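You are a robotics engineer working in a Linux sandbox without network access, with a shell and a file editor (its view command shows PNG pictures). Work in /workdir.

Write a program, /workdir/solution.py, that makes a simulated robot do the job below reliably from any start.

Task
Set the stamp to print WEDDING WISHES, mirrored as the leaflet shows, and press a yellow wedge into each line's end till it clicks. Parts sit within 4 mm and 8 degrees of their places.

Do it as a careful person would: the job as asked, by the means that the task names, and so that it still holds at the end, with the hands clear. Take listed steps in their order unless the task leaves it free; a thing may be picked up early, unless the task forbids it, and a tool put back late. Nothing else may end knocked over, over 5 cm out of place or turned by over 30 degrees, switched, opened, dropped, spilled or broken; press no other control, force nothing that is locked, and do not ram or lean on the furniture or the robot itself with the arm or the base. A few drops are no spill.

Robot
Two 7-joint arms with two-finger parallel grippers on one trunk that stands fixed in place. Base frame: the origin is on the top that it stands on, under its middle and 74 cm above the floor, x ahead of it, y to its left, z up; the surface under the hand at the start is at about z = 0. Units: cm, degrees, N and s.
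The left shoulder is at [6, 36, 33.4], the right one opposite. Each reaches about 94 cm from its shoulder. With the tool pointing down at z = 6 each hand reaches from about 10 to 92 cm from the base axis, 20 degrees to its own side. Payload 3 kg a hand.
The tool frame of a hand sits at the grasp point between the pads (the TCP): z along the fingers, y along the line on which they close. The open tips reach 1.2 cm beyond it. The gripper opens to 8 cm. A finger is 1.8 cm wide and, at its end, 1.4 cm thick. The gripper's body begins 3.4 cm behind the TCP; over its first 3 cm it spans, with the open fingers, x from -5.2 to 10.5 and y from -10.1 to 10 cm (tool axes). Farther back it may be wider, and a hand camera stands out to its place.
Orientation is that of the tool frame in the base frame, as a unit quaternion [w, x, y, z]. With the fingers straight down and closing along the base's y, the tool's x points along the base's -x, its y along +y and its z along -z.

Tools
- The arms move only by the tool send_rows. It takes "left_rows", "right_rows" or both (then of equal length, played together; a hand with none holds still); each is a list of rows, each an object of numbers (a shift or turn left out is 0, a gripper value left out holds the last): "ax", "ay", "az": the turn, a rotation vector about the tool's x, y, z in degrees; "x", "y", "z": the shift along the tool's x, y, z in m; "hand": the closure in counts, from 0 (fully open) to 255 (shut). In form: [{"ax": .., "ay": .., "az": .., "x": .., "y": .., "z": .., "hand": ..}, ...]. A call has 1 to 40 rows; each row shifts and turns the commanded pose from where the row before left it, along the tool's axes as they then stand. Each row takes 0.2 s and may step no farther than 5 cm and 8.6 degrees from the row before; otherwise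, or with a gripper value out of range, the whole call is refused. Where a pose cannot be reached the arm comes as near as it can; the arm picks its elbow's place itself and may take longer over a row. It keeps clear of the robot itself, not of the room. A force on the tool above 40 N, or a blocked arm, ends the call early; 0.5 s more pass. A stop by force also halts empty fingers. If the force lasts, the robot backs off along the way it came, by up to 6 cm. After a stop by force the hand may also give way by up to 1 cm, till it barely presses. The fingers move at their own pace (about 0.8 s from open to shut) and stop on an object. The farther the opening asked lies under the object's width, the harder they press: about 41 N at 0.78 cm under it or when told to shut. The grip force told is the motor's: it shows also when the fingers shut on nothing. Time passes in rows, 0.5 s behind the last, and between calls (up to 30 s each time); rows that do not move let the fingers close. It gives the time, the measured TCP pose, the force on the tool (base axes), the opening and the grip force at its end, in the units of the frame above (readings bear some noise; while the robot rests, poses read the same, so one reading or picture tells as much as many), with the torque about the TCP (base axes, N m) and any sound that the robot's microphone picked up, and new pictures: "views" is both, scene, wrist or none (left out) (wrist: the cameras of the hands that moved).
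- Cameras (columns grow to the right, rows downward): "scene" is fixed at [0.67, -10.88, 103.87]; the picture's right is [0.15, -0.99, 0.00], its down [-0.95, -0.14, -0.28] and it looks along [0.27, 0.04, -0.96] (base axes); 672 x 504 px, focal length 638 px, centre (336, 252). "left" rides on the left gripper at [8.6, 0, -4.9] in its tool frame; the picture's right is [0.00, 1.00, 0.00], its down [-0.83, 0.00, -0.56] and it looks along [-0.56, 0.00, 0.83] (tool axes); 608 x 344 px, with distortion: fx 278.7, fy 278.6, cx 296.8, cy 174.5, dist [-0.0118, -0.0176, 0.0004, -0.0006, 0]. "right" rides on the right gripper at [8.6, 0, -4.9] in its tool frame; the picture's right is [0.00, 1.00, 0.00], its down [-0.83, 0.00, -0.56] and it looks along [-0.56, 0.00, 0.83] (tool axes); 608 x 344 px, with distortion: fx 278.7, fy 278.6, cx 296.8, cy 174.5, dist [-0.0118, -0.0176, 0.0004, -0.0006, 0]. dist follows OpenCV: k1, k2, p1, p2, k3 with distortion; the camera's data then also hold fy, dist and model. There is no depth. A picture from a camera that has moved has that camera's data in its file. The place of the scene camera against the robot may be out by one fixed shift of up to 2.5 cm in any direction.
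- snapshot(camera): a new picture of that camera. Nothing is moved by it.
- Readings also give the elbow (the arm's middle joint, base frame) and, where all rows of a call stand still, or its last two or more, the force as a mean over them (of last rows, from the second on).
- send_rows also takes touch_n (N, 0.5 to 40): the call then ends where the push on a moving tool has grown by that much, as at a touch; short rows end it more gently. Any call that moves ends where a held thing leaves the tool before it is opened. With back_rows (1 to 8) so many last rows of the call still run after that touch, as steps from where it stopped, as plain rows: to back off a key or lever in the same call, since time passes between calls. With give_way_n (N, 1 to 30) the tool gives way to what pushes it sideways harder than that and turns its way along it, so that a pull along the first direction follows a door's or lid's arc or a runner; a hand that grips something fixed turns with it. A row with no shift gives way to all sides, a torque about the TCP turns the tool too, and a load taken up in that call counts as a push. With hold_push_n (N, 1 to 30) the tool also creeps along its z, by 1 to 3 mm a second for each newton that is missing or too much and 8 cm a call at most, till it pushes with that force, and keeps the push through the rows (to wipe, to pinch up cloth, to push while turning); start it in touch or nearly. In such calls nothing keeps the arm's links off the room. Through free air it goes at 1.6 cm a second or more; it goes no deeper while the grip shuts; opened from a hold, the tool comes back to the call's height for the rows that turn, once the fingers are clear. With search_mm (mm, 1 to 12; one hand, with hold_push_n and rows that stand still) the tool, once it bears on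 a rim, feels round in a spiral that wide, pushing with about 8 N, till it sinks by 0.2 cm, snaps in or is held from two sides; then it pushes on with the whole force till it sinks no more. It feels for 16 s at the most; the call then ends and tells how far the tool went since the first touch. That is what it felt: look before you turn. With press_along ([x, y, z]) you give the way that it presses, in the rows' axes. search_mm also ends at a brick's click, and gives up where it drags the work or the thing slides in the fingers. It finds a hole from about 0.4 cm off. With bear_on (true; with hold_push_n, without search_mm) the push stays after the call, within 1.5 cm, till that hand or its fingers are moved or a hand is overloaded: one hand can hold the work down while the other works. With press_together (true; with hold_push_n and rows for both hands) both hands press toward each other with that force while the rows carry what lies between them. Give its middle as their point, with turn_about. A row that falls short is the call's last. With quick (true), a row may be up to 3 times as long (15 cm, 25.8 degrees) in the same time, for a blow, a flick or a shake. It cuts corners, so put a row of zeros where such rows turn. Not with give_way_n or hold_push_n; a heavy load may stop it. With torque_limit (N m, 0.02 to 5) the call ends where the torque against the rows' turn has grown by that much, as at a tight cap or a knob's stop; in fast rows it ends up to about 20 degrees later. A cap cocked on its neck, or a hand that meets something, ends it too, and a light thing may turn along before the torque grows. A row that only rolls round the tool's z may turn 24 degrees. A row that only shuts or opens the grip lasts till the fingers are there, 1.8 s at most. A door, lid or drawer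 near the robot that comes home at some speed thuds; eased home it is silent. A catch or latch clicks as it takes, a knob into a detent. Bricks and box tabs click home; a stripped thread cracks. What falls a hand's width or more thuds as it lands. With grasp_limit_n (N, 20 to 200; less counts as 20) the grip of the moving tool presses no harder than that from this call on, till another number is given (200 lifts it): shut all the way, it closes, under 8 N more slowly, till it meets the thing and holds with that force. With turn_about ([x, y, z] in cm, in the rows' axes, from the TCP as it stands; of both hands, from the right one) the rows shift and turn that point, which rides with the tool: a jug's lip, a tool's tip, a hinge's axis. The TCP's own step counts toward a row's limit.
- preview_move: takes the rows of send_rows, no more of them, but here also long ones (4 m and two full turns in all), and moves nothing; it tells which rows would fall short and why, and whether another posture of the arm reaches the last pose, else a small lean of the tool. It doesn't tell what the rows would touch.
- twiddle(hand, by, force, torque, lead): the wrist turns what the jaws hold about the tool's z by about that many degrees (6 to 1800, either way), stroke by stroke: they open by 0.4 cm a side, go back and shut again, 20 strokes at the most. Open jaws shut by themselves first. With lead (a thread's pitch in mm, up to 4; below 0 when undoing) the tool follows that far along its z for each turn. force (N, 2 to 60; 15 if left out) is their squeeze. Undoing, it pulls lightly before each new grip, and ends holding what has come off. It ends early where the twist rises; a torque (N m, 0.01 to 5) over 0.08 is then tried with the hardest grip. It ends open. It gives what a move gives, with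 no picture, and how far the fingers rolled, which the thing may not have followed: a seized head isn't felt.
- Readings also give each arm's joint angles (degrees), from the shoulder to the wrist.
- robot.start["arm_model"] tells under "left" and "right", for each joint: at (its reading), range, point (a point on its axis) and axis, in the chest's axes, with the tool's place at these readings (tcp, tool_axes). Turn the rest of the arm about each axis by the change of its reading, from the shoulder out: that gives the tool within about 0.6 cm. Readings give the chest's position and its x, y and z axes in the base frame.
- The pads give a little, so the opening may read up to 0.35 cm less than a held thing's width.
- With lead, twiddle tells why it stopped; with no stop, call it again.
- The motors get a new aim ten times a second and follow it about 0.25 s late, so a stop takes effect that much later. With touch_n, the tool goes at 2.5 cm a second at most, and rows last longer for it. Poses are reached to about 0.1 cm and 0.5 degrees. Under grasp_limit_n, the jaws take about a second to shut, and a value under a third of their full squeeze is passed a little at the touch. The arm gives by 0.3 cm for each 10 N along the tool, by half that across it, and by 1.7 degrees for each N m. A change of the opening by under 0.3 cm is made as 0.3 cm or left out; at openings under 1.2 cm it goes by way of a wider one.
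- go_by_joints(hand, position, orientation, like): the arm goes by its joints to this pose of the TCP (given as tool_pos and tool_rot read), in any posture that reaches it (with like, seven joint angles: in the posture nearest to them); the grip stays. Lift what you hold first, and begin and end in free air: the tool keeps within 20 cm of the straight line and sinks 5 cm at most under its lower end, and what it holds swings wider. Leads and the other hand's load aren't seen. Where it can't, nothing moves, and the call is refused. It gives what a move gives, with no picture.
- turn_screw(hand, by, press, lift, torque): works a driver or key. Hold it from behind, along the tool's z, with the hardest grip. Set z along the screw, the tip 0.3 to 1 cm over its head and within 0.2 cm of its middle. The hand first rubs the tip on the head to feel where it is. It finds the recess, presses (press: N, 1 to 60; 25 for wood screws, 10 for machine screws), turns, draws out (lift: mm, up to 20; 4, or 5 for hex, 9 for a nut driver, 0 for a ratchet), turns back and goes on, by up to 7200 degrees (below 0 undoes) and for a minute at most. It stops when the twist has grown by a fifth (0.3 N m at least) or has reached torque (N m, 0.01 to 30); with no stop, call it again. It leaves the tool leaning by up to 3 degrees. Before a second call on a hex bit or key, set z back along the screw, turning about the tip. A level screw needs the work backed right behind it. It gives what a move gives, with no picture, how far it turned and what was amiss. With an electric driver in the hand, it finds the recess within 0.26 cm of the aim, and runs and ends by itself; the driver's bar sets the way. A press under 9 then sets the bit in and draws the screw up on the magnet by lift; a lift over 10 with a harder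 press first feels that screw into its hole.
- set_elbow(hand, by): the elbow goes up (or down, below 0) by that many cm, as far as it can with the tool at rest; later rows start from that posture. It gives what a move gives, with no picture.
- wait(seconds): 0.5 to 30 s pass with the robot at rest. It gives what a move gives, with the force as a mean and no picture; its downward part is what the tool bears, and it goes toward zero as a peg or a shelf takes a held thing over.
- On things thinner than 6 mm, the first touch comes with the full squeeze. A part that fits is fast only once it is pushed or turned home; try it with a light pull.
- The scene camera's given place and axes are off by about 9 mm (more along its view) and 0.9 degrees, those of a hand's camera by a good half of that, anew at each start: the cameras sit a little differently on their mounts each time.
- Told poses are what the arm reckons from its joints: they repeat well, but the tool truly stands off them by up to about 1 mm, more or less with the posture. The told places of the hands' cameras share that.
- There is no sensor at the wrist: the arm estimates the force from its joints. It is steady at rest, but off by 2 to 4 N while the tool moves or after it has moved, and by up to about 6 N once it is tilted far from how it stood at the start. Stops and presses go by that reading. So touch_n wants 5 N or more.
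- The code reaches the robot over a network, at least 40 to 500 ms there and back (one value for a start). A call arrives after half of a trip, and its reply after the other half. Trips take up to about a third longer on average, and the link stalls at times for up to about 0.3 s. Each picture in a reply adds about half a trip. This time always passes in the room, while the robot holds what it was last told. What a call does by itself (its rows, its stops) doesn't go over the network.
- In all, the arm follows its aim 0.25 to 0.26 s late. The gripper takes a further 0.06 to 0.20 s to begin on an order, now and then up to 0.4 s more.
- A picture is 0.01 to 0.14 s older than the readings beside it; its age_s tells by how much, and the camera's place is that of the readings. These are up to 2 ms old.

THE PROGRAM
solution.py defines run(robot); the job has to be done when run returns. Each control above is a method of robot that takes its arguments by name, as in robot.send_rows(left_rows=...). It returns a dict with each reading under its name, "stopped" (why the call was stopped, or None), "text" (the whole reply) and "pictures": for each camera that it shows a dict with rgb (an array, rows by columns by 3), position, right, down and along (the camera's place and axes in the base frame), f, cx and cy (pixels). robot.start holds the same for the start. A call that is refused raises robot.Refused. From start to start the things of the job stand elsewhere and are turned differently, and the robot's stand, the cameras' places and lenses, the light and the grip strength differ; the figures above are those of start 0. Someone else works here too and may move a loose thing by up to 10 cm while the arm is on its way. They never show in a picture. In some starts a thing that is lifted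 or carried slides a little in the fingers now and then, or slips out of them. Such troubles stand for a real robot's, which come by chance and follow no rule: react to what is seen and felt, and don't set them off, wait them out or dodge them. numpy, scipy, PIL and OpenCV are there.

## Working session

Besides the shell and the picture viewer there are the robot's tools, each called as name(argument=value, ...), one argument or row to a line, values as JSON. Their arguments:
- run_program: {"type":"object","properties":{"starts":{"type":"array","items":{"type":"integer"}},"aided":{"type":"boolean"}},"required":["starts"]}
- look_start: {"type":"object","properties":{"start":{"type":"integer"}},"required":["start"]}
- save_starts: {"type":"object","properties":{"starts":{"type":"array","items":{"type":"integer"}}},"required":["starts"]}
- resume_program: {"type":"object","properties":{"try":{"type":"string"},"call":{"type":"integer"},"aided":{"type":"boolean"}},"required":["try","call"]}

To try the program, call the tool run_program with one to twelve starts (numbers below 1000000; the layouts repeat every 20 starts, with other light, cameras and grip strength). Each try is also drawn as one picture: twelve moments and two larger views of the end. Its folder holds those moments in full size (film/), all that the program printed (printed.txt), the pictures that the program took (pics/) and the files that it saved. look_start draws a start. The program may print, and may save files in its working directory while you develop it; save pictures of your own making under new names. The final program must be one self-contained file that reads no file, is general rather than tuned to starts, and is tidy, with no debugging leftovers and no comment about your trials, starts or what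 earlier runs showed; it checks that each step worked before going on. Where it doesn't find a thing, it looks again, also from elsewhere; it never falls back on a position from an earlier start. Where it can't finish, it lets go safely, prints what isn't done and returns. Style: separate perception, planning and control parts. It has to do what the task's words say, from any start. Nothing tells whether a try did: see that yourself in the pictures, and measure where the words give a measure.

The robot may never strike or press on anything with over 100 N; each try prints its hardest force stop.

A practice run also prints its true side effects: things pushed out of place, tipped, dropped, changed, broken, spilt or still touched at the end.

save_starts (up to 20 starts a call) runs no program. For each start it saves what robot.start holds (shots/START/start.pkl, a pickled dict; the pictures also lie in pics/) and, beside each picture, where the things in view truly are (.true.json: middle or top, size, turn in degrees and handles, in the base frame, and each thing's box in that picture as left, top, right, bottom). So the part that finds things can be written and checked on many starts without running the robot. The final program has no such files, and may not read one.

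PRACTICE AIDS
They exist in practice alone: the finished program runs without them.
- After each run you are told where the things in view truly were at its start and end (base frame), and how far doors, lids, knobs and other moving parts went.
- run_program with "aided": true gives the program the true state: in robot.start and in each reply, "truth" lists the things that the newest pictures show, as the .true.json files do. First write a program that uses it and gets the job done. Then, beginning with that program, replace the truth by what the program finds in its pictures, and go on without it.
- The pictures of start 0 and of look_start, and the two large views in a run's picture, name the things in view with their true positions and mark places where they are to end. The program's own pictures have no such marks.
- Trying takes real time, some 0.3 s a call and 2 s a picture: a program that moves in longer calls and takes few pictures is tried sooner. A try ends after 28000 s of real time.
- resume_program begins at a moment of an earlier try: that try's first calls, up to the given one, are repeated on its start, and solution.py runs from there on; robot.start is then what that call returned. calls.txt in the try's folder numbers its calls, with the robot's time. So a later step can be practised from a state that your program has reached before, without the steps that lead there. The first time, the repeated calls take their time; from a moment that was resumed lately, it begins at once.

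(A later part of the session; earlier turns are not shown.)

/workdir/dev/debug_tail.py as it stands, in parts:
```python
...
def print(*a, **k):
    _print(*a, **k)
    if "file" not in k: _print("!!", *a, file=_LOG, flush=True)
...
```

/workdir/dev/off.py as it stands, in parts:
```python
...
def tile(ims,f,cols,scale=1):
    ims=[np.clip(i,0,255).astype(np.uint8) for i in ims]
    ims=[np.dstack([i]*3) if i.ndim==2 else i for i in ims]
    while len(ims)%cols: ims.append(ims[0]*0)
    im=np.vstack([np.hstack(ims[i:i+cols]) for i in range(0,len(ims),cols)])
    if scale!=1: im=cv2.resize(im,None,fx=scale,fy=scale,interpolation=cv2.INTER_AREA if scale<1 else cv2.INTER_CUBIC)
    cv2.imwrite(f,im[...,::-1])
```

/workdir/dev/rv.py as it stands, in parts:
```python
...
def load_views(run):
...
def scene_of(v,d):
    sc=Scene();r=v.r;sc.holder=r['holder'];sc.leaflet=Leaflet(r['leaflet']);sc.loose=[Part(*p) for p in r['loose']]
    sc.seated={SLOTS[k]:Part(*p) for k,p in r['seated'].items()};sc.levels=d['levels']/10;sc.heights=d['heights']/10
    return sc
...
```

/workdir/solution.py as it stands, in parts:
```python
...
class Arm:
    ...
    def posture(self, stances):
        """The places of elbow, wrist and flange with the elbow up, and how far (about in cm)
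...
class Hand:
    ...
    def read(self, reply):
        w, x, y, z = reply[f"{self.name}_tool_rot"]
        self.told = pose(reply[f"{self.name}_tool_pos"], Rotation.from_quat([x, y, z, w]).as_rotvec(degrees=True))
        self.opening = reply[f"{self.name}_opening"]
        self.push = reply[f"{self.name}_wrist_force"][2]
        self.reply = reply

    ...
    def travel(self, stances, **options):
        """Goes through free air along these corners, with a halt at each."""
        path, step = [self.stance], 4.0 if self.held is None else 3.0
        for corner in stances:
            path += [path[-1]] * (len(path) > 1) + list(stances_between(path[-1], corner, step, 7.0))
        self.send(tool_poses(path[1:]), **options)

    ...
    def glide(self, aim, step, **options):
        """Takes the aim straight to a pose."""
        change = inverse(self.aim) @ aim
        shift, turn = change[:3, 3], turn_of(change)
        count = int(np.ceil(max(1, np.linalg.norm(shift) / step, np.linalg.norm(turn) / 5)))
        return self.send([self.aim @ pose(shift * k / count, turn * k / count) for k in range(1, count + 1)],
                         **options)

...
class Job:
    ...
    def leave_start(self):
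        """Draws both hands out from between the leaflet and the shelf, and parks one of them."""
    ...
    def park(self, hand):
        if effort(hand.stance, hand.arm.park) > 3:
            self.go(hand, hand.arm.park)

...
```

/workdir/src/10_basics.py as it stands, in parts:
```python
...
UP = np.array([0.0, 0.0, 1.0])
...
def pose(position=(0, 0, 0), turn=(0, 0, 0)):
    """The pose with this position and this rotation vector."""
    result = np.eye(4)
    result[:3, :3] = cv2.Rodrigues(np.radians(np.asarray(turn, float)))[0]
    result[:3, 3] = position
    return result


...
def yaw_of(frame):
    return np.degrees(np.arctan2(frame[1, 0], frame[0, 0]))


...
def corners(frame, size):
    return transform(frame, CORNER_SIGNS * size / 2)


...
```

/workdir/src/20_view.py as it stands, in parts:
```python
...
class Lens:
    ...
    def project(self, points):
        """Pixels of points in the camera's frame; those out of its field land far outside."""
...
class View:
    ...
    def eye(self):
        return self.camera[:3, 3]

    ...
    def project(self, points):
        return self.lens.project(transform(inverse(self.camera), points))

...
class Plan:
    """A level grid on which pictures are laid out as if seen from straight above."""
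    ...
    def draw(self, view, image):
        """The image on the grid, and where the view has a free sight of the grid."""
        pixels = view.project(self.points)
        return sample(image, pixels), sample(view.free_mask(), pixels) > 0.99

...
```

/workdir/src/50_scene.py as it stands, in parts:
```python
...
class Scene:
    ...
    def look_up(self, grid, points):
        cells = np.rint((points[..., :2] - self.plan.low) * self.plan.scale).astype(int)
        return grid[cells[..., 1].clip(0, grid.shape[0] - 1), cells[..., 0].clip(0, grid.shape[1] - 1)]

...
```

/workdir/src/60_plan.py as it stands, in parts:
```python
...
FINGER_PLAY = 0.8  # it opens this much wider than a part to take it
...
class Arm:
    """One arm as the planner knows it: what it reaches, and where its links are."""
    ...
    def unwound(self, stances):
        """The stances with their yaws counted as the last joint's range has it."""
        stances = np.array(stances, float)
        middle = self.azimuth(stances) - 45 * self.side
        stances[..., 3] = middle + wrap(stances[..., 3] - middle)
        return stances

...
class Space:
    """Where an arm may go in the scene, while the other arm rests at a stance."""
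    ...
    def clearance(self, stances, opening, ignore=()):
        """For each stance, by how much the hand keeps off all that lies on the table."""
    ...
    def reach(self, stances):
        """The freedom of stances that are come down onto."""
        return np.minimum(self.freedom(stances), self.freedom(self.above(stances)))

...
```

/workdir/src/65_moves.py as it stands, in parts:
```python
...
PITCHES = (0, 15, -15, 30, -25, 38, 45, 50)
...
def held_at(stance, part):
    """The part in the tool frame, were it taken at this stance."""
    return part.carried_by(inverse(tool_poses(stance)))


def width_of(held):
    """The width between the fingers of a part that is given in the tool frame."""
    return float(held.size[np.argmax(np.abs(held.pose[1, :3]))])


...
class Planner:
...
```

```bash
cd /workdir; cat dev/debug_tail.py dev/rv.py dev/build.sh; ls dev
```

```text
# ---- DEV ONLY ----
import pickle, time, traceback, functools
_LOG = open("log.txt", "w"); _VIEWS = []; _ST = {}
def _log(*a): print(*a, file=_LOG, flush=True)
_print = print
def _f(x):
    if isinstance(x, Part): return f"{x.kind}{np.round(x.pose[:3,3],2).tolist()} turn{np.round(turn_of(x.pose),1).tolist()} s{x.score:.2f}"
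    if isinstance(x, np.ndarray): return str(np.round(x[:3, 3], 2).tolist()) + f" yaw {yaw_of(x):.1f} lean {lean_of(x):.1f}" if x.shape == (4, 4) else str(np.round(x, 2).tolist())
    if isinstance(x, (float, np.floating)): return f"{x:.2f}"
    if isinstance(x, (list, tuple)): return "(" + ", ".join(map(_f, x)) + ")"
    if isinstance(x, Hand): return x.name
    if isinstance(x, View): return f"view{getattr(x, 'n', '')}"
    if isinstance(x, Move): return f"{x.space.arm.name} {_f(x.part)} {_f(x.take)} > {_f(x.put)} seats={x.seats}"
    if isinstance(x, (Job, Scene)): return ""
    return str(x)
class _Robot:
    def __init__(s, r): s.r = r; s.start = r.start; s.Refused = r.Refused; s.n = 0
    def __getattr__(s, name):
        def call(**k):
            out = getattr(s.r, name)(**k); s.n += 1
            if out.get("truth"): _ST["truth"] = out["truth"]
            if name == "send_rows":
                h = "left" if "left_rows" in k else "right"; hand = [x for x in _ST["job"].hands.values() if x.name == h][0]
                w, x, y, z = out[h + "_tool_rot"]; st = hand.arm.stance_of(pose(out[h + "_tool_pos"], Rotation.from_quat([x, y, z, w]).as_rotvec(degrees=True)))
                de = np.linalg.norm(hand.arm.posture(st)[0] - out[h + "_elbow"])
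                _log(f"      #{s.n} t{out['time']} {h[0]} {len(k[h+'_rows'])}r {_f(st)} o{out[h+'_opening']} F{out[h+'_wrist_force']} j{np.round(out[h+'_joint angles']).astype(int).tolist()} de{de:.0f}", out.get("heard") or "", out["stopped"] or "", "SHORT " + out["text"][:300] if "short" in out["text"] else "")
            elif name != "preview_move" or "short" in out["text"]: _log(f"      #{s.n}", name, out["text"][:300])
            return out
        return call
def _trace(owner, name, enter=False):
    fn = owner[name] if isinstance(owner, dict) else owner.__dict__.get(name)
    if fn is None: return
    static = isinstance(fn, staticmethod); fn = fn.__func__ if static else fn
    @functools.wraps(fn)
    def wrapped(*a, **k):
        if enter: _log(">", name, *[_f(x) for x in a[:4]])
        t = time.process_time(); out = fn(*a, **k)
        if out is not None or not enter: _log("  =", name, _f(a[0]) if isinstance(a[0], (View, list)) else "", _f(out), f"[{time.process_time()-t:.1f}s]")
        return out
    if isinstance(owner, dict): owner[name] = wrapped
    else: setattr(owner, name, staticmethod(wrapped) if static else wrapped)
_view = Hand.view
def _v(self):
    v = _view(self); v.n = len(_VIEWS); job = _ST["job"]; sc = job.scene
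    pic = dict(self.reply["pictures"][self.name]); pic["rgb"] = cv2.imencode(".png", pic["rgb"])[1]
    pk = lambda p: None if p is None else (p.kind, p.pose.copy(), p.score)
    _VIEWS.append(dict(hand=self.name, pic=pic, told=self.told, opening=self.opening, held=pk(self.held), corr=self.lens.correction.copy(), floor=self.lens.floor,
        holder=sc.holder, leaflet=sc.leaflet.frame, loose=[pk(p) for p in sc.loose], seated={SLOTS.index(k): pk(p) for k, p in sc.seated.items()}, truth=self.reply.get("truth"), call=self.robot.n))
    _log(f"    view{v.n} {self.name} held", _f(self.held))
    return v
Hand.view = _v
for _n in ("take", "seat", "set_down", "insert", "press", "calibrate", "search", "recover", "find_holder_again", "inspect", "identify", "press_home"): _trace(Job, _n, True)
for _n in ("choose", "track_holder"): _trace(Job, _n)
for _n in ("locate_upright", "locate_held", "locate_seated", "calibrate", "find_holder", "merge_sightings", "locate_part", "strays"):
    if _n in globals(): _trace(globals(), _n)
_init = Job.__init__
def _i(self, robot): _ST["job"] = self; _init(self, robot)
Job.__init__ = _i
_run = run
def print(*a, **k):
    _print(*a, **k)
    if "file" not in k: _print("!!", *a, file=_LOG, flush=True)
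def run(robot):
    t = time.time()
    try: _run(_Robot(robot))
    except Exception: print(traceback.format_exc()[-1500:])
    sc = _ST["job"].scene
    pickle.dump(dict(views=_VIEWS, truth=robot.start.get("truth"), levels=(sc.levels * 10).round().astype(np.uint8), heights=(sc.heights * 10).round().astype(np.uint8)), open("views.pkl", "wb"))
    print(f"seated {len(sc.seated)} views {len(_VIEWS)} real {time.time()-t:.0f}s")
from off import *
def load_views(run):
    d=pickle.load(open(glob.glob(f'/workdir/runs/{run}*/views.pkl')[0],'rb'));out=[];L={}
    for n,r in enumerate(d['views']):
        p=dict(r['pic']);p['rgb']=cv2.imdecode(p['rgb'],1)
        import copy
        if r['hand'] not in L: L[r['hand']]=Lens(p)
        l=copy.copy(L[r['hand']]);l.correction=r['corr'];l.floor=r['floor']
        v=View(p,l,r['told'],r['opening']);v.raw=p['rgb'];v.r=r;v.n=n;v.hand=r['hand']
        v.heldpart=Part(*r['held']) if r['held'] else None
        if v.heldpart: v.held=corners(v.heldpart.pose,v.heldpart.size+.3)
        out.append(v)
    return out,d
def scene_of(v,d):
    sc=Scene();r=v.r;sc.holder=r['holder'];sc.leaflet=Leaflet(r['leaflet']);sc.loose=[Part(*p) for p in r['loose']]
    sc.seated={SLOTS[k]:Part(*p) for k,p in r['seated'].items()};sc.levels=d['levels']/10;sc.heights=d['heights']/10
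    return sc
if __name__=='__main__':
    V,d=load_views(sys.argv[1]);cols=int(sys.argv[2]);sc=float(sys.argv[3])
    tile([V[int(k)].raw for k in sys.argv[4:]],'/workdir/tmp/g.png',cols,sc)
#!/bin/bash
cd /workdir && cat src/[0-9]*.py > solution.py && { [ "$1" = final ] || cat dev/debug_tail.py >> solution.py; } && python3 -c "import ast;ast.parse(open('/workdir/solution.py').read())" && wc -l solution.py
ba.py
build.sh
debug_tail.py
geo.py
grid.py
layouts.py
lib0.py
lib1.py
mont.py
off.py
rv.py
sol_shelf.py
t1.py
t10.py
t11.py
t12.py
t13.py
t14.py
t15.py
t16.py
t2.py
t20.py
t21.py
t3.py
t4.py
t5.py
t6.py
t7.py
t8.py
t9.py
truth.py
```

```bash
cd /workdir; cat dev/off.py; for s in 4 5 19 9; do echo == $s; grep -n -B4 "isn't where\|no move" runs/012_start$s/log.txt | grep -v "^[0-9]*- *#" | cut -c1-220; grep merge_sight runs/012_start$s/log.txt | sed 's/.*) (/(/' | sed 's/ turn\[[^]]*\]//g' | cut -c1-700; done
```

```text
import sys,glob,pickle,time
import numpy as np,cv2
G={'__name__':'sol'}
import types
S=types.ModuleType('sol');sys.modules['sol']=S
for f in sorted(glob.glob('/workdir/src/[0-9]*.py')): exec(compile(open(f).read(),f,'exec'),S.__dict__)
if not hasattr(S,'BEVEL'): S.BEVEL=np.zeros(3)
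globals().update({k:v for k,v in S.__dict__.items() if not k.startswith('__')})
def toolpose(r,h):
    q=r[h+'_tool_rot'];return pose(r[h+'_tool_pos'],Rotation.from_quat([*q[1:],q[0]]).as_rotvec(degrees=True))
def load(run):
    d=pickle.load(open(f'/workdir/runs/{run}/log.pkl','rb'));lens={};out=[]
    for k,h,r in d['log']:
        p=r['pictures'][h]
        if h not in lens: lens[h]=Lens(p)
        v=View(p,lens[h],toolpose(r,h),r[h+'_opening']);v.kind=k;v.hand=h;v.raw=p['rgb'];out.append(v)
    return out,d['truth']
RUNS=['008_start4']+[f'009_start{s}' for s in (5,7,15,17,22,26,28,34,43)]
def tholder(T):
    H=[t for t in T if t['name']=='type holder'][0];return flat_pose([*H['centre'][:2],0],H['yaw'])
def tile(ims,f,cols,scale=1):
    ims=[np.clip(i,0,255).astype(np.uint8) for i in ims]
    ims=[np.dstack([i]*3) if i.ndim==2 else i for i in ims]
    while len(ims)%cols: ims.append(ims[0]*0)
    im=np.vstack([np.hstack(ims[i:i+cols]) for i in range(0,len(ims),cols)])
    if scale!=1: im=cv2.resize(im,None,fx=scale,fy=scale,interpolation=cv2.INTER_AREA if scale<1 else cv2.INTER_CUBIC)
    cv2.imwrite(f,im[...,::-1])
== 4
99-> take  right right D[37.89, 21.72, 1.5] turn[0.0, 0.0, 152.3] s0.99 [38.12, 21.6, 2.87, 152.31, 0.0] > [29.87, -4.09, 4.27, 33.67, 0.0] seats=True
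101-    view24 right held None
102-  = locate_upright view24 None [0.0s]
103:!! the D isn't where it was
104:> recover  right the D isn't where it was
--
108-> take  right right D[41.45, 24.63, 1.5] turn[0.0, 0.0, 141.3] s0.99 [41.64, 24.48, 2.87, 141.32, 0.0] > [29.87, -4.09, 4.27, 33.67, 0.0] seats=True
110-    view25 right held None
111-  = locate_upright view25 None [0.0s]
112:!! the D isn't where it was
113:> recover  right the D isn't where it was
--
495-    view62 left held None
496-  = track_holder  True [0.0s]
497-  = locate_seated view62 E[-2.13, -2.07, 2.91] turn[-0.1, -0.1, 0.3] s0.99 [0.0s]
498-  = choose  None [0.1s]
499:!! no move for S
(E[32.04, 11.02, 1.5] s0.99, S[36.7, 33.47, 1.1] s0.99, D[37.89, 21.72, 1.5] s0.99, I[29.25, 36.7, 1.1] s0.99, I[28.58, 28.4, 1.5] s0.99, E[27.13, 14.71, 1.5] s0.99, N[36.04, -32.61, 1.5] s0.99, S[29.01, -46.59, 1.5] s0.99, G[42.98, 18.41, 1.5] s0.99, H[36.01, -39.6, 1.5] s0.99, W[29.01, -39.59, 1.5] s0.98, D[36.03, -46.6, 1.5] s0.98, W[51.35, -41.35, 1.1] s0.98, wedge[43.04, 11.46, 1.3] s0.98, wedge[29.02, -32.58, 1.3] s0.97) [0.0s]
== 5
318-    view45 left held None
319-  = track_holder  True [0.0s]
320-  = locate_seated view45 W[5.14, -2.04, 2.9] turn[0.3, -0.2, -0.2] s0.99 [0.0s]
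321-  = choose  None [0.1s]
322:!! no move for I
(I[28.03, 44.44, 1.5] s0.99, I[24.53, 38.64, 1.5] s0.99, E[28.28, 49.23, 1.1] s0.99, D[27.11, 34.8, 1.5] s0.99, G[42.85, 33.45, 1.5] s0.99, S[26.95, 26.93, 1.5] s0.99, E[30.83, 29.89, 1.5] s0.99, D[35.98, -31.63, 1.5] s0.98, S[28.96, -31.61, 1.5] s0.98, H[35.96, -24.61, 1.5] s0.98, W[40.86, -41.78, 1.1] s0.97, W[28.98, -24.61, 1.5] s0.97, N[35.98, -17.62, 1.5] s0.97, wedge[28.95, -17.57, 1.3] s0.98, wedge[42.84, 26.49, 1.3] s0.92) [0.0s]
== 19
141-> take  right right D[40.06, -3.0, 1.1] turn[0.0, -0.0, 90.1] s0.00 [40.06, -3.25, 2.47, 90.08, 0.0] > [27.34, 0.96, 4.27, 195.31, 0.0] seats=True
143-    view26 right held None
144-  = locate_upright view26 None [0.0s]
145:!! the D isn't where it was
146:> recover  right the D isn't where it was
--
176-> take  left left D[45.17, -1.18, 1.1] turn[0.0, 0.0, 91.0] s0.97 [45.17, -1.18, 1.95, 1.0, 0.0] > [40.0, -3.0, 1.95, 0.0, 0.0] seats=False
178-    view30 left held None
179-  = locate_upright view30 None [0.0s]
180:!! the D isn't where it was
181:> recover  left the D isn't where it was
--
556-  = choose  None [1.1s]
557:!! no move for S
(D[34.93, 28.69, 1.5] s0.99, S[27.56, -31.49, 1.5] s0.99, I[24.48, 41.38, 1.5] s0.99, S[27.61, 52.96, 1.1] s0.99, I[26.23, 37.16, 1.5] s0.99, W[28.2, -24.51, 1.5] s0.99, D[34.32, -32.24, 1.5] s0.99, G[43.08, 33.51, 1.5] s0.99, N[35.95, -18.37, 1.5] s0.99, E[25.24, 31.25, 1.5] s0.99, H[35.13, -25.31, 1.5] s0.99, W[41.49, -35.38, 1.5] s0.99, E[24.65, 27.01, 1.5] s0.99, wedge[43.04, 26.52, 1.3] s1.00, wedge[29.19, -17.6, 1.3] s0.99) [0.0s]
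== 9
160-> take  left left D[40.01, -6.01, 1.1] turn[0.0, 0.0, -60.1] s0.00 [39.88, -5.79, 2.47, -60.06, 0.0] > [25.03, -11.86, 4.27, -169.19, 0.0] seats=True
162-    view27 left held None
163-  = locate_upright view27 None [0.0s]
164:!! the D isn't where it was
165:> recover  left the D isn't where it was
(W[42.21, -51.31, 1.5] s0.99, I[23.18, 31.27, 1.1] s0.99, H[34.35, -44.95, 1.5] s0.99, D[34.22, -51.93, 1.5] s0.99, W[27.4, -44.78, 1.5] s0.99, N[34.55, -37.94, 1.5] s0.99, D[24.78, 21.63, 1.5] s0.99, E[19.62, 6.63, 1.1] s0.99, G[42.89, 13.44, 1.5] s0.99, S[27.22, -51.78, 1.5] s0.99, E[36.6, 21.03, 1.5] s0.98, I[28.01, 8.04, 1.5] s0.98, S[35.8, 15.54, 1.5] s0.98, wedge[43.02, 6.44, 1.3] s0.99, wedge[27.5, -37.8, 1.3] s0.98) [0.0s]
```

```bash
cd /workdir/dev; cat > t30.py <<'EOF'
from rv import *
ims=[]
for run,n in (('012_start4',24),('012_start4',25),('012_start19',26),('012_start19',30),('012_start9',27),('012_start4',26)):
    V,d=load_views(run);v=V[n];sc=scene_of(v,d)
    print(run,n,[(t['name'],t['centre'],t.get('yaw')) for t in v.r['truth'] if ' D' in t['name']],[ (p.kind,p.pose[:3,3].round(1).tolist()) for p in sc.loose if p.kind=='D'])
    im=v.raw.copy()
    for p in sc.loose:
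        if p.kind=='D':
            q=v.project(p.pose[:3,3]+UP);cv2.circle(im,tuple(int(a) for a in q),4,(0,255,0),1)
    ims.append(im)
tile(ims,'/workdir/tmp/g.png',2)
EOF
python3 t30.py
```

```text
012_start4 24 [] [('D', [37.9, 21.7, 1.5]), ('D', [36.0, -46.6, 1.5])]
012_start4 25 [] [('D', [36.0, -46.6, 1.5]), ('D', [41.4, 24.6, 1.5])]
012_start19 26 [] [('D', [34.3, -32.2, 1.5]), ('D', [40.1, -3.0, 1.1])]
012_start19 30 [] [('D', [45.2, -1.2, 1.1])]
012_start9 27 [] [('D', [24.8, 21.6, 1.5]), ('D', [40.0, -6.0, 1.1])]
012_start4 26 [] [('D', [36.0, -46.6, 1.5]), ('D', [42.1, 25.1, 1.5])]
```

View /workdir/tmp/g.png

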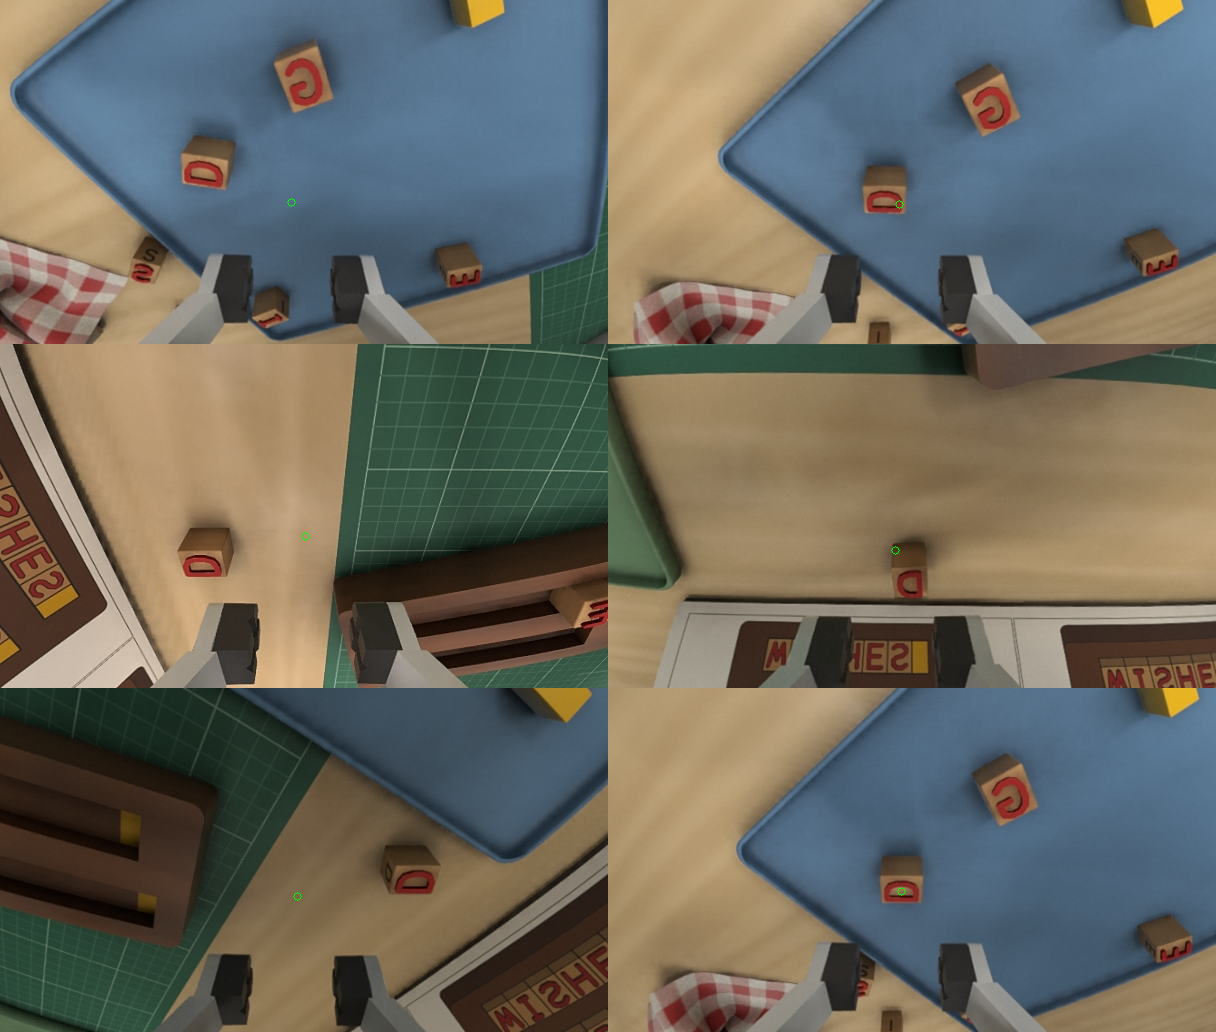

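```bash
cd /workdir; grep -n "take .* G\[" runs/012_start19/log.txt | cut -c1-100; n=$(grep -n "take .* G\[" runs/012_start19/log.txt | tail -1 | cut -d: -f1); sed -n "$((n-4)),$((n+28))p" runs/012_start19/log.txt | sed 's/ j\[.*\]//' | cut -c1-190; echo; tail -32 runs/012_start9/log.txt | sed 's/ j\[.*\]//'| cut -c1-190 | head -18
```

```text
299:> take  left left G[43.08, 33.51, 1.5] turn[-0.0, -0.0, -95.1] s0.99 [43.08, 33.51, 2.35, -5.12,
314:> take  left left G[33.96, -5.97, 1.1] turn[-0.0, 0.0, -89.5] s0.00 [33.96, -5.72, 2.47, -89.53,
      #208 t403.0 l 4r [34.02, -5.97, 2.03, 0.47, 15.17] o1.73 F[3.8, 0.6, 2.4] de10   
      #209 t404.6 l 1r [34.02, -5.97, 2.02, 0.47, 15.17] o2.63 F[3.7, 0.4, 1.1] de10   
      #210 t406.2 l 5r [34.08, -5.91, 7.68, 0.47, 15.17] o2.63 F[3.9, -0.5, -1.1] de9   
  = choose  left G[33.96, -5.97, 1.1] turn[-0.0, 0.0, -89.5] s0.00 [33.96, -5.72, 2.47, -89.53, 0.0] > [34.07, 2.78, 4.27, -164.77, 0.0] seats=True [0.0s]
> take  left left G[33.96, -5.97, 1.1] turn[-0.0, 0.0, -89.5] s0.00 [33.96, -5.72, 2.47, -89.53, 0.0] > [34.07, 2.78, 4.27, -164.77, 0.0] seats=True
      #212 t410.0 l 15r [33.63, -5.47, 7.77, -90.0, -0.16] o3.02 F[3.1, -1.4, 1.0] de11   
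    view43 left held None
  = locate_upright view43 G[33.93, -6.01, 1.1] turn[0.0, 0.0, -89.1] s0.99 [0.0s]
      #213 t411.2 l 2r [33.85, -5.72, 5.08, -89.35, -0.16] o3.02 F[2.6, 0.5, 0.8] de12   
      #214 t413.2 l 7r [33.91, -5.78, 2.54, -88.87, -0.24] o3.02 F[1.8, -0.6, 2.8] de12   
      #215 t414.7 l 1r [33.92, -5.77, 2.55, -88.87, -0.24] o2.12 F[1.7, -0.3, 3.2] de12   
      #216 t416.4 l 5r [33.87, -5.7, 7.72, -88.87, -0.08] o2.12 F[2.5, 0.3, 0.3] de11   
> seat  left G[-4.68, 2.06, 2.9] turn[0.0, 0.0, 0.0] s0.00
      #217 t419.4 l 12r [34.31, 3.17, 8.85, -165.05, 0.2] o2.12 F[1.7, -1.9, 0.0] de14   
    view44 left held G[-0.23, -0.0, 1.39] turn[0.0, 180.0, 0.0] s0.00
  = track_holder  True [0.0s]
  = locate_held view44 G[-0.49, 0.05, 1.62] turn[-0.1, 178.2, -0.2] s0.91 [0.2s]
> insert  left G[-4.68, 2.06, 2.9] turn[0.0, 0.0, 0.0] s0.00
      #218 t420.8 l 2r [34.86, 2.96, 7.42, -165.05, 1.51] o2.12 F[0.9, -0.3, 1.4] de14   
      #219 t422.4 l 5r [34.93, 2.97, 5.78, -165.05, 1.51] o2.12 F[1.2, -0.3, 1.2] de15   
      #220 t423.4 l 1r [34.9, 3.1, 5.76, -164.48, 1.8] o2.12 F[1.8, -1.1, 1.2] de14   
      #221 t424.2 l 1r [34.84, 2.98, 5.77, -165.06, 1.93] o2.12 F[3.2, -1.1, -0.1] de14   
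      #222 t425.1 l 1r [34.88, 3.06, 5.85, -164.48, 1.78] o2.12 F[0.6, -1.0, 0.7] de14   
      #223 t426.3 l 3r [34.96, 3.01, 4.76, -164.48, 1.78] o2.12 F[2.3, 0.7, 1.0] de15   
      #224 t427.8 l 4r [34.14, 2.89, 4.75, -164.93, 1.79] o2.12 F[2.9, -0.7, 0.1] de15   
      #225 t428.8 l 1r [34.13, 2.89, 4.73, -164.94, 1.85] o2.7 F[2.8, -0.4, 2.0] de15   
      #226 t430.5 l 5r [34.16, 2.94, 8.83, -164.94, 1.85] o2.7 F[3.6, -0.9, -1.4] de13   
    view45 left held None
  = track_holder  True [0.0s]
  = locate_seated view45 G[-5.06, 2.01, 2.9] turn[0.7, -0.6, 0.2] s0.98 [0.0s]
      #227 t438.6 l 35r [30.02, 56.43, 37.75, 39.62, 0.04] o2.7 F[3.7, -1.4, 2.4] de36   
  = choose  right W[41.49, -35.38, 1.5] turn[0.0, 0.0, 91.3] s0.99 [41.49, -35.38, 2.35, -88.7, 15.0] > [40.0, -3.0, 1.95, -60.0, 15.0] seats=False [0.2s]
> take  right right W[41.49, -35.38, 1.5] turn[0.0, 0.0, 91.3] s0.99 [41.49, -35.38, 2.35, -88.7, 15.0] > [40.0, -3.0, 1.95, -60.0, 15.0] seats=False

    ~~~~~~~~~~~~~~^^
  File "solution.py", line 1661, in run
    self.fill(slot)
    ~~~~~~~~~^^^^^^
  File "solution.py", line 1648, in fill
    self.take(hand, move)
    ~~~~~~~~~^^^^^^^^^^^^
  File "solution.py", line 1709, in wrapped
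    t = time.process_time(); out = fn(*a, **k)
                                   ~~^^^^^^^^^
  File "solution.py", line 1489, in take
    self.go(hand, space.above(move.take), opening=opening, look=True)
    ~~~~~~~^^^^^^^^^^^^^^^^^^^^^^^^^^^^^^^^^^^^^^^^^^^^^^^^^^^^^^^^^^
  File "solution.py", line 1427, in go
    hand.travel(route, **options)
    ~~~~~~~~~~~^^^^^^^^^^^^^^^^^^
  File "solution.py", line 1343, in travel
    self.send(tool_poses(path[1:]), **options)
```

```bash
cd /workdir/dev; cat > t31.py <<'EOF'
from rv import *
def overlay(run,c,R=14,s=14):
    V,d=load_views(run);sc=scene_of(V[-1],d)
    # last lens corrections
    last={v.hand:v for v in V}
    sv=[]
    for v in V:
        if v.r['holder'] is None: v.lens=last[v.hand].lens; sv.append(v)
    plan=Plan((c[0]-R,c[1]-R),(c[0]+R,c[1]+R),1.0,s)
    sv.sort(key=lambda v:np.linalg.norm(v.eye[:2]-c)-100*plan.draw(v,v.rgb)[1].mean())
    im=plan.draw(sv[0],v.raw.astype(np.float32)*0+sv[0].raw)[0].copy()
    h=sc.look_up(sc.heights,plan.points)
    for lv,col in ((1.1,(255,255,255)),(3,(0,255,255))):
        cs,_=cv2.findContours((h>lv).astype(np.uint8),cv2.RETR_LIST,cv2.CHAIN_APPROX_NONE);cv2.drawContours(im,cs,-1,col,1)
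    return np.ascontiguousarray(im.transpose(1,0,2)[::-1,::-1])
if __name__=='__main__':
    tile([overlay('012_start4',(36.7,33.5)),overlay('012_start5',(28,44.4)),overlay('012_start19',(27.6,53))],'/workdir/tmp/g.png',3)
EOF
python3 t31.py
```

```text
(no output)
```

View /workdir/tmp/g.png

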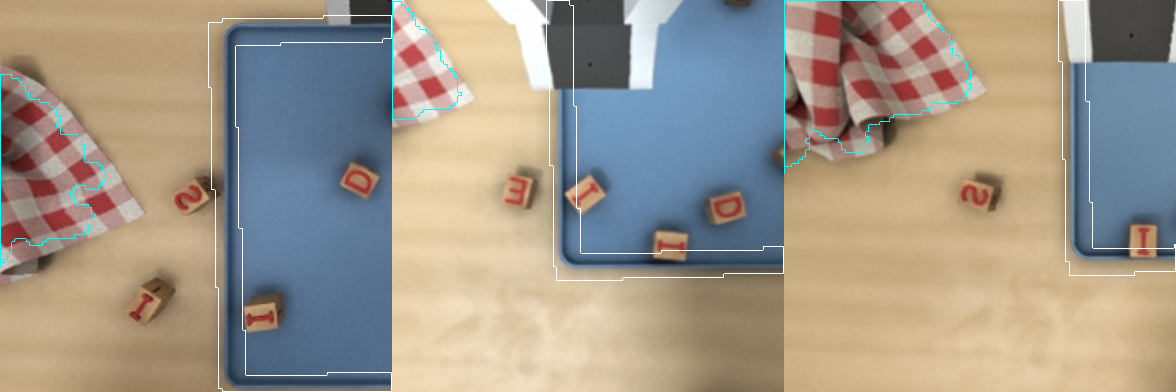

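```bash
cd /workdir/dev; cat > t32.py <<'EOF'
from rv import *
def planner(sc):
    l,r=Arm('left'),Arm('right');sp=[Space(sc,a,o,o.park) for a,o in ((r,l),(l,r))];return Planner(sc,sp)
if __name__=='__main__':
  for run,k in (('012_start4','S'),('012_start5','I'),('012_start19','S')):
    V,d=load_views(run);sc=scene_of(V[-1],d);P=planner(sc)
    part=[p for p in sc.loose if p.kind==k][0];print(run,part.pose[:3,3],yaw_of(part.pose),[(p.kind) for p in sc.loose])
    level=corners(part.pose,part.size)[:,2].min();yaw=yaw_of(part.pose)
    for sp in P.spaces:
        st=sp.arm.unwound([(*part.pose[:2,3],level+h,yaw+q,p) for h in (1.95,2.5) for p in PITCHES for q in (0,90,180,270)])
        e=sp.reach(st)
        for s,x in zip(st,e):
            if x>-1 and s[4] in (0,15,30): print('  ',sp.arm.name,s[2:].round(1),round(x,1),sp.clearance(s,width_of(held_at(s,part))+FINGER_PLAY,[part]).round(2))
  V,d=load_views('012_start19');v=V[44]
  tile([v.raw[130:344,170:430],V[45].raw[130:344,170:430]],'/workdir/tmp/g.png',2,2.3)
EOF
python3 t32.py; grep -B45 Traceback ../runs/012_start9/log.txt | sed 's/ j\[.*\]//'| cut -c1-170 | tail -9;  tail -12 ../runs/012_start9/log.txt | cut -c1-200 | tail -4
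```

```text
012_start4 [36.7042494  33.46901277  1.1       ] 36.40445264441007 ['S']
   right [ 2.  36.4  0. ] 1.0 [-0.7]
   right [  2.  126.4   0. ] 1.0 [-0.7]
   right [  2.  216.4   0. ] 1.0 [-0.7]
   right [  2.  216.4  15. ] 3.4 [-0.89]
   right [  2.  216.4  30. ] 2.6 [-0.99]
   right [  2.  -53.6  30. ] 2.0 [-0.99]
   right [ 2.5 36.4  0. ] 1.1 [-0.15]
   right [  2.5 126.4   0. ] 1.1 [-0.15]
   right [  2.5 216.4   0. ] 1.1 [-0.15]
   right [  2.5 216.4  15. ] 3.4 [-0.34]
   right [  2.5 216.4  30. ] 2.6 [-0.44]
   right [  2.5 -53.6  30. ] 2.0 [-0.44]
   left [ 2.  36.4 15. ] 3.3 [-0.89]
   left [  2.  -53.6  15. ] 3.1 [-0.89]
   left [ 2.  36.4 30. ] 5.1 [-0.99]
   left [  2.  -53.6  30. ] 4.8 [-0.99]
   left [ 2.5 36.4 15. ] 3.5 [-0.34]
   left [  2.5 -53.6  15. ] 3.3 [-0.34]
   left [ 2.5 36.4 30. ] 5.2 [-0.44]
   left [  2.5 -53.6  30. ] 4.9 [-0.44]
012_start5 [28.03474818 44.44142116  1.50000001] 36.947715690534636 ['I']
   left [ 2.4 36.9 30. ] 3.8 [-0.59]
   left [  2.4 -53.1  30. ] -0.1 [-0.59]
   left [ 2.9 36.9 30. ] 3.8 [-0.04]
   left [  2.9 -53.1  30. ] -0.1 [-0.04]
012_start19 [27.61032155 52.96381815  1.1       ] 164.12802152791843 ['S', 'wedge']
   left [  2.  -15.9  15. ] 0.9 [-0.04]
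   left [ 2.  74.1 15. ] 1.5 [-0.04]
   left [  2.  -15.9  30. ] 4.4 [-0.91]
   left [  2.5 -15.9  15. ] 0.9 [0.51]
   left [ 2.5 74.1 15. ] 1.5 [0.51]
   left [  2.5 -15.9  30. ] 4.5 [-0.36]
Refused: row 1 steps farther than a row can; nothing moved

!! seated 6 views 44 real 326s
```

View /workdir/tmp/g.png

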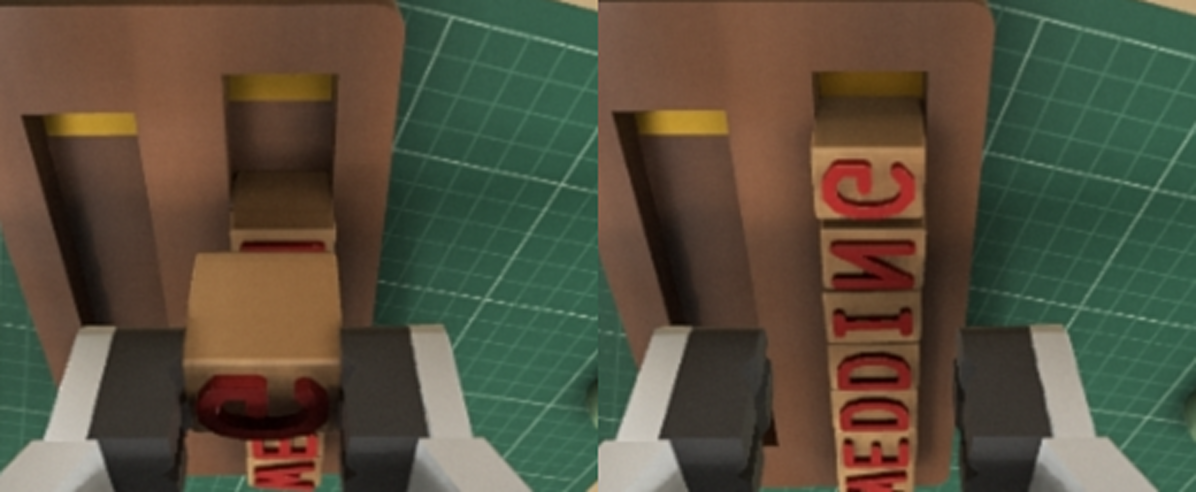

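```bash
cd /workdir; grep -B8 "no move for S" runs/012_start19/log.txt | cut -c1-420 | tail -7; echo; grep -v "^ *File\|^    [a-z~^ ]" runs/012_start9/log.txt | tail -22 | head -0; grep -n "" runs/012_start9/log.txt | grep -B9 "Traceback\|!! .*\^\|!! [^ts]" | cut -c1-230 | tail -11
```

```text
      #363 t725.6 r 1r [29.81, -55.86, 38.03, -39.77, -0.86] o2.66 F[0.8, 1.8, 2.0] j[-149, 78, 134, 148, -46, 100, 48] de36   
      #364 preview_move left hand would fall short: row 2, 3, 4, 5, 6, 7, 8, 9 (row 2: the arm would meet the robot's body; short by 8.5 cm and 10.0 degrees; another posture of the arm reaches the last pose)
      #365 preview_move left hand would fall short: row 2, 3, 4, 5, 6, 7, 8, 9 (row 2: the arm would meet the robot's body; short by 9.4 cm and 18.0 degrees; another posture of the arm reaches the last pose)
      #366 preview_move left hand would fall short: row 2, 3, 4, 5, 6, 7, 8, 9 (row 2: the arm would meet the robot's body; short by 8.5 cm and 10.0 degrees; another posture of the arm reaches the last pose)
      #367 preview_move left hand would fall short: row 2, 3, 4, 5, 6, 7, 8, 9 (row 2: the arm would meet the robot's body; short by 9.4 cm and 18.0 degrees; another posture of the arm reaches the last pose)
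  = choose  None [1.1s]
!! no move for S

569:left_joint angles: [163.7, -99.0, -97.5, 124.6, -101.4, 88.5, 118.8]
570:left_elbow: [38.11, 3
571:      #269 t452.4 l 1r [30.25, -10.52, 4.51, 9.76, 0.5] o2.71 F[1.2, -1.9, 0.2] j[164, -99, -98, 125, -101, 88, 119] de43   
572:      #270 t454.2 l 6r [31.04, -10.19, 9.62, 9.76, 0.5] o2.71 F[0.6, -0.6, -1.3] j[163, -90, -94, 126, -92, 86, 119] de40   
573:    view43 left held None
574:  = track_holder  True [0.0s]
575:  = locate_seated view43 N[-3.2, 2.03, 2.9] turn[0.2, -0.3, -1.0] s0.98 [0.0s]
576:  = choose  left G[42.89, 13.44, 1.5] turn[-0.0, -0.0, -96.7] s0.99 [42.92, 13.69, 2.87, -96.7, 0.0] > [32.04, -10.26, 4.27, -168.59, 0.0] seats=True [0.0s]
577:> take  left left G[42.89, 13.44, 1.5] turn[-0.0, -0.0, -96.7] s0.99 [42.92, 13.69, 2.87, -96.7, 0.0] > [32.04, -10.26, 4.27, -168.59, 0.0] seats=True
578:!! (most recent call last):
```

```bash
cd /workdir; for s in 4 5 19 9; do for h in l r; do echo -n "$s $h: "; grep -E "^ +#[0-9]+ t[0-9.]+ $h [0-9]+r" runs/012_start$s/log.txt | awk '{n=$4+0; if (n>=8) {match($0,/de[0-9]+/); printf "%s ", substr($0,RSTART+2,RLENGTH-2)}}'; echo; done; done; grep -E "^ +#[0-9]+ t[0-9.]+ l ([89]|[0-9][0-9])r" runs/012_start9/log.txt | sed 's/ o[0-9.]* F\[[^]]*\]//' | cut -c7-130 | sed -n '1,200p' | awk 'NR<6 || NR>13'; sed -n 560,570p runs/012_start9/log.txt | cut -c1-420
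```

```text
4 l: 17 2 0 1 0 1 1 4 21 26 24 36 32 15 33 40 38 37 36 29 12 9 4 7 12 0 2 23 5 1 0 1 1 2 23 
4 r: 8 2 2 0 2 1 2 5 2 4 5 0 1 1 15 4 4 6 9 12 8 0 13 6 11 7 7 12 36 36 37 42 15 14 35 
5 l: 18 2 2 1 1 0 0 6 7 0 20 1 4 1 3 1 22 3 0 4 1 21 1 2 3 5 4 5 0 1 10 13 15 37 
5 r: 6 29 6 5 5 2 1 11 4 7 7 12 10 21 7 36 28 33 23 25 37 23 31 23 31 36 10 13 8 13 9 
19 l: 2 8 0 3 1 1 1 1 1 10 10 10 9 5 15 10 14 7 8 12 4 0 13 3 13 4 3 9 11 14 36 37 38 42 13 17 37 24 33 20 40 30 31 23 36 
19 r: 6 28 6 3 4 1 1 19 0 1 8 6 15 15 15 25 16 28 12 7 10 17 22 36 31 32 41 19 26 23 38 7 7 12 14 7 8 37 7 0 
9 l: 19 2 1 2 1 0 1 6 2 4 1 6 14 4 22 5 1 22 10 3 7 2 3 32 26 43 
9 r: 5 2 4 1 3 2 0 5 2 0 5 7 12 9 2 6 4 13 17 14 2 13 7 
#3 t7.2 l 16r [29.84, 55.98, 38.01, 39.99, 0.01] j[2, -55, -32, 150, -26, 81, 26] de19   
#14 t22.2 l 14r [45.39, 42.98, 21.2, -0.08, 33.97] j[33, 6, -42, 130, -1, 79, -9] de2   
#22 t30.9 l 11r [30.25, -13.36, 17.78, -63.86, 34.34] j[70, 32, -7, 95, 3, 88, -2] de1   
#24 t34.0 l 12r [27.09, -9.55, 13.67, 6.2, 3.91] j[78, 12, -13, 136, 12, 34, 62] de2   
#26 t37.1 l 12r [28.46, -9.62, 10.26, -63.76, -0.06] j[70, 17, -6, 136, 4, 28, -3] de1   
#120 t206.8 l 19r [39.71, -5.74, 7.54, -59.9, 0.06] j[67, 25, -15, 129, 14, 27, -18] de4   
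#123 t213.8 l 18r [29.76, 56.05, 37.82, 39.88, -0.11] j[7, -58, -36, 150, -30, 83, 30] de22   
#137 t241.7 l 20r [42.56, -8.59, 7.24, -90.32, 0.08] j[69, 30, -18, 120, 18, 32, -52] de5   
#142 t250.5 l 13r [25.18, -11.58, 8.46, -168.98, 0.02] j[71, 20, -3, 134, 2, 26, -102] de1   
#150 t267.8 l 40r [31.35, 43.04, 31.0, 39.88, -0.29] j[25, -67, -36, 165, -34, 80, 56] de22   
#165 t296.8 l 19r [42.48, -5.65, 7.37, -60.0, 0.37] j[86, 33, -36, 124, 34, 34, -34] de10   
#170 t306.4 l 17r [27.01, -11.24, 8.42, -168.98, 0.13] j[83, 21, -16, 134, 12, 27, -112] de3   
#178 t323.7 l 38r [29.54, 55.9, 38.1, 40.13, -0.08] j[-23, -48, -14, 152, -11, 75, 10] de7   
#192 t353.1 l 24r [39.82, -5.63, 7.28, -119.74, 0.31] j[41, 25, 9, 129, -9, 27, -62] de2   
#197 t363.3 l 20r [28.27, -11.12, 8.48, 10.44, -0.01] j[78, 21, -12, 133, 10, 27, 68] de3   
#205 t376.9 l 21r [29.58, 55.87, 38.06, 40.13, -0.23] j[25, -71, -44, 148, -41, 95, 43] de32   
#219 t402.1 l 20r [39.68, -5.81, 7.38, -90.16, 0.41] j[164, -58, -112, 123, -71, 56, 5] de26   
#224 t411.3 l 16r [30.76, -10.41, 8.57, 3.9, 0.22] j[164, -99, -92, 125, -98, 93, 113] de43   SHORT time: 411.3
left_elbow: [38.11,
      #267 t449.9 l 3r [30.31, -10.6, 4.57, 10.1, 0.75] o2.12 F[-0.1, -5.0, 1.2] j[164, -99, -97, 124, -101, 88, 119] de43   
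      #268 t451.0 l 3r [30.26, -10.53, 4.48, 9.76, 0.5] o2.12 F[1.5, -1.7, -0.1] j[164, -99, -98, 125, -101, 88, 119] de43   SHORT time: 451.0
left_tool_pos: [30.26, -10.53, 4.48]
left_tool_rot: [-0.004, -0.085, 0.996, -0.004]
left_wrist_force: [1.5, -1.7, -0.1]
left_ft_torque: [0.1, 0.19, 0.01]
left_opening: 2.12
left_gripper_force: 29.5
left_joint angles: [163.7, -99.0, -97.5, 124.6, -101.4, 88.5, 118.8]
left_elbow: [38.11, 3
```

```bash
cd /workdir; cat src/[0-9]*.py > solution.py; cat >> solution.py <<'EOF'

def run(robot):
    job = Job(robot); job.leave_start()
    def st(tag, h):
        print(tag, h.reply["time"], np.round(h.stance,1).tolist(), np.round(h.reply[h.name+"_joint angles"]).tolist(), round(np.linalg.norm(h.arm.posture(h.stance)[0]-h.reply[h.name+"_elbow"])))
    for h in job.hands.values(): job.park(h)
    h = [h for h in job.hands.values() if h.name=="left"][0]
    for k in range(3):
        st("park", h)
        h.read(robot.set_elbow(hand="left", by=30)); st("up", h)
        if k==0: print([l for l in h.reply["text"].split("\n") if not l.startswith(("left_","right_"))], h.reply["stopped"])
        h.travel([np.array([32,-8,12,(-160,10,-90)[k],0.])]); st("work", h)
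        h.read(robot.set_elbow(hand="left", by=30)); st("up", h)
        job.park(h)
    h.travel([np.array([30,20,20,40,0.])]); st("w", h)
    for k in range(3):
        h.glide(h.aim@pose(turn=(0,0,-35)),1); st("t", h); print([l for l in h.reply["text"].split("\n") if not l.startswith(("left_","right_","chest"))], h.reply["stopped"], list(h.reply.keys())[-6:] if k==0 else "")
    h.glide(h.aim@pose(turn=(0,0,10)),1); st("back", h)
EOF
```

```text
(no output)
```

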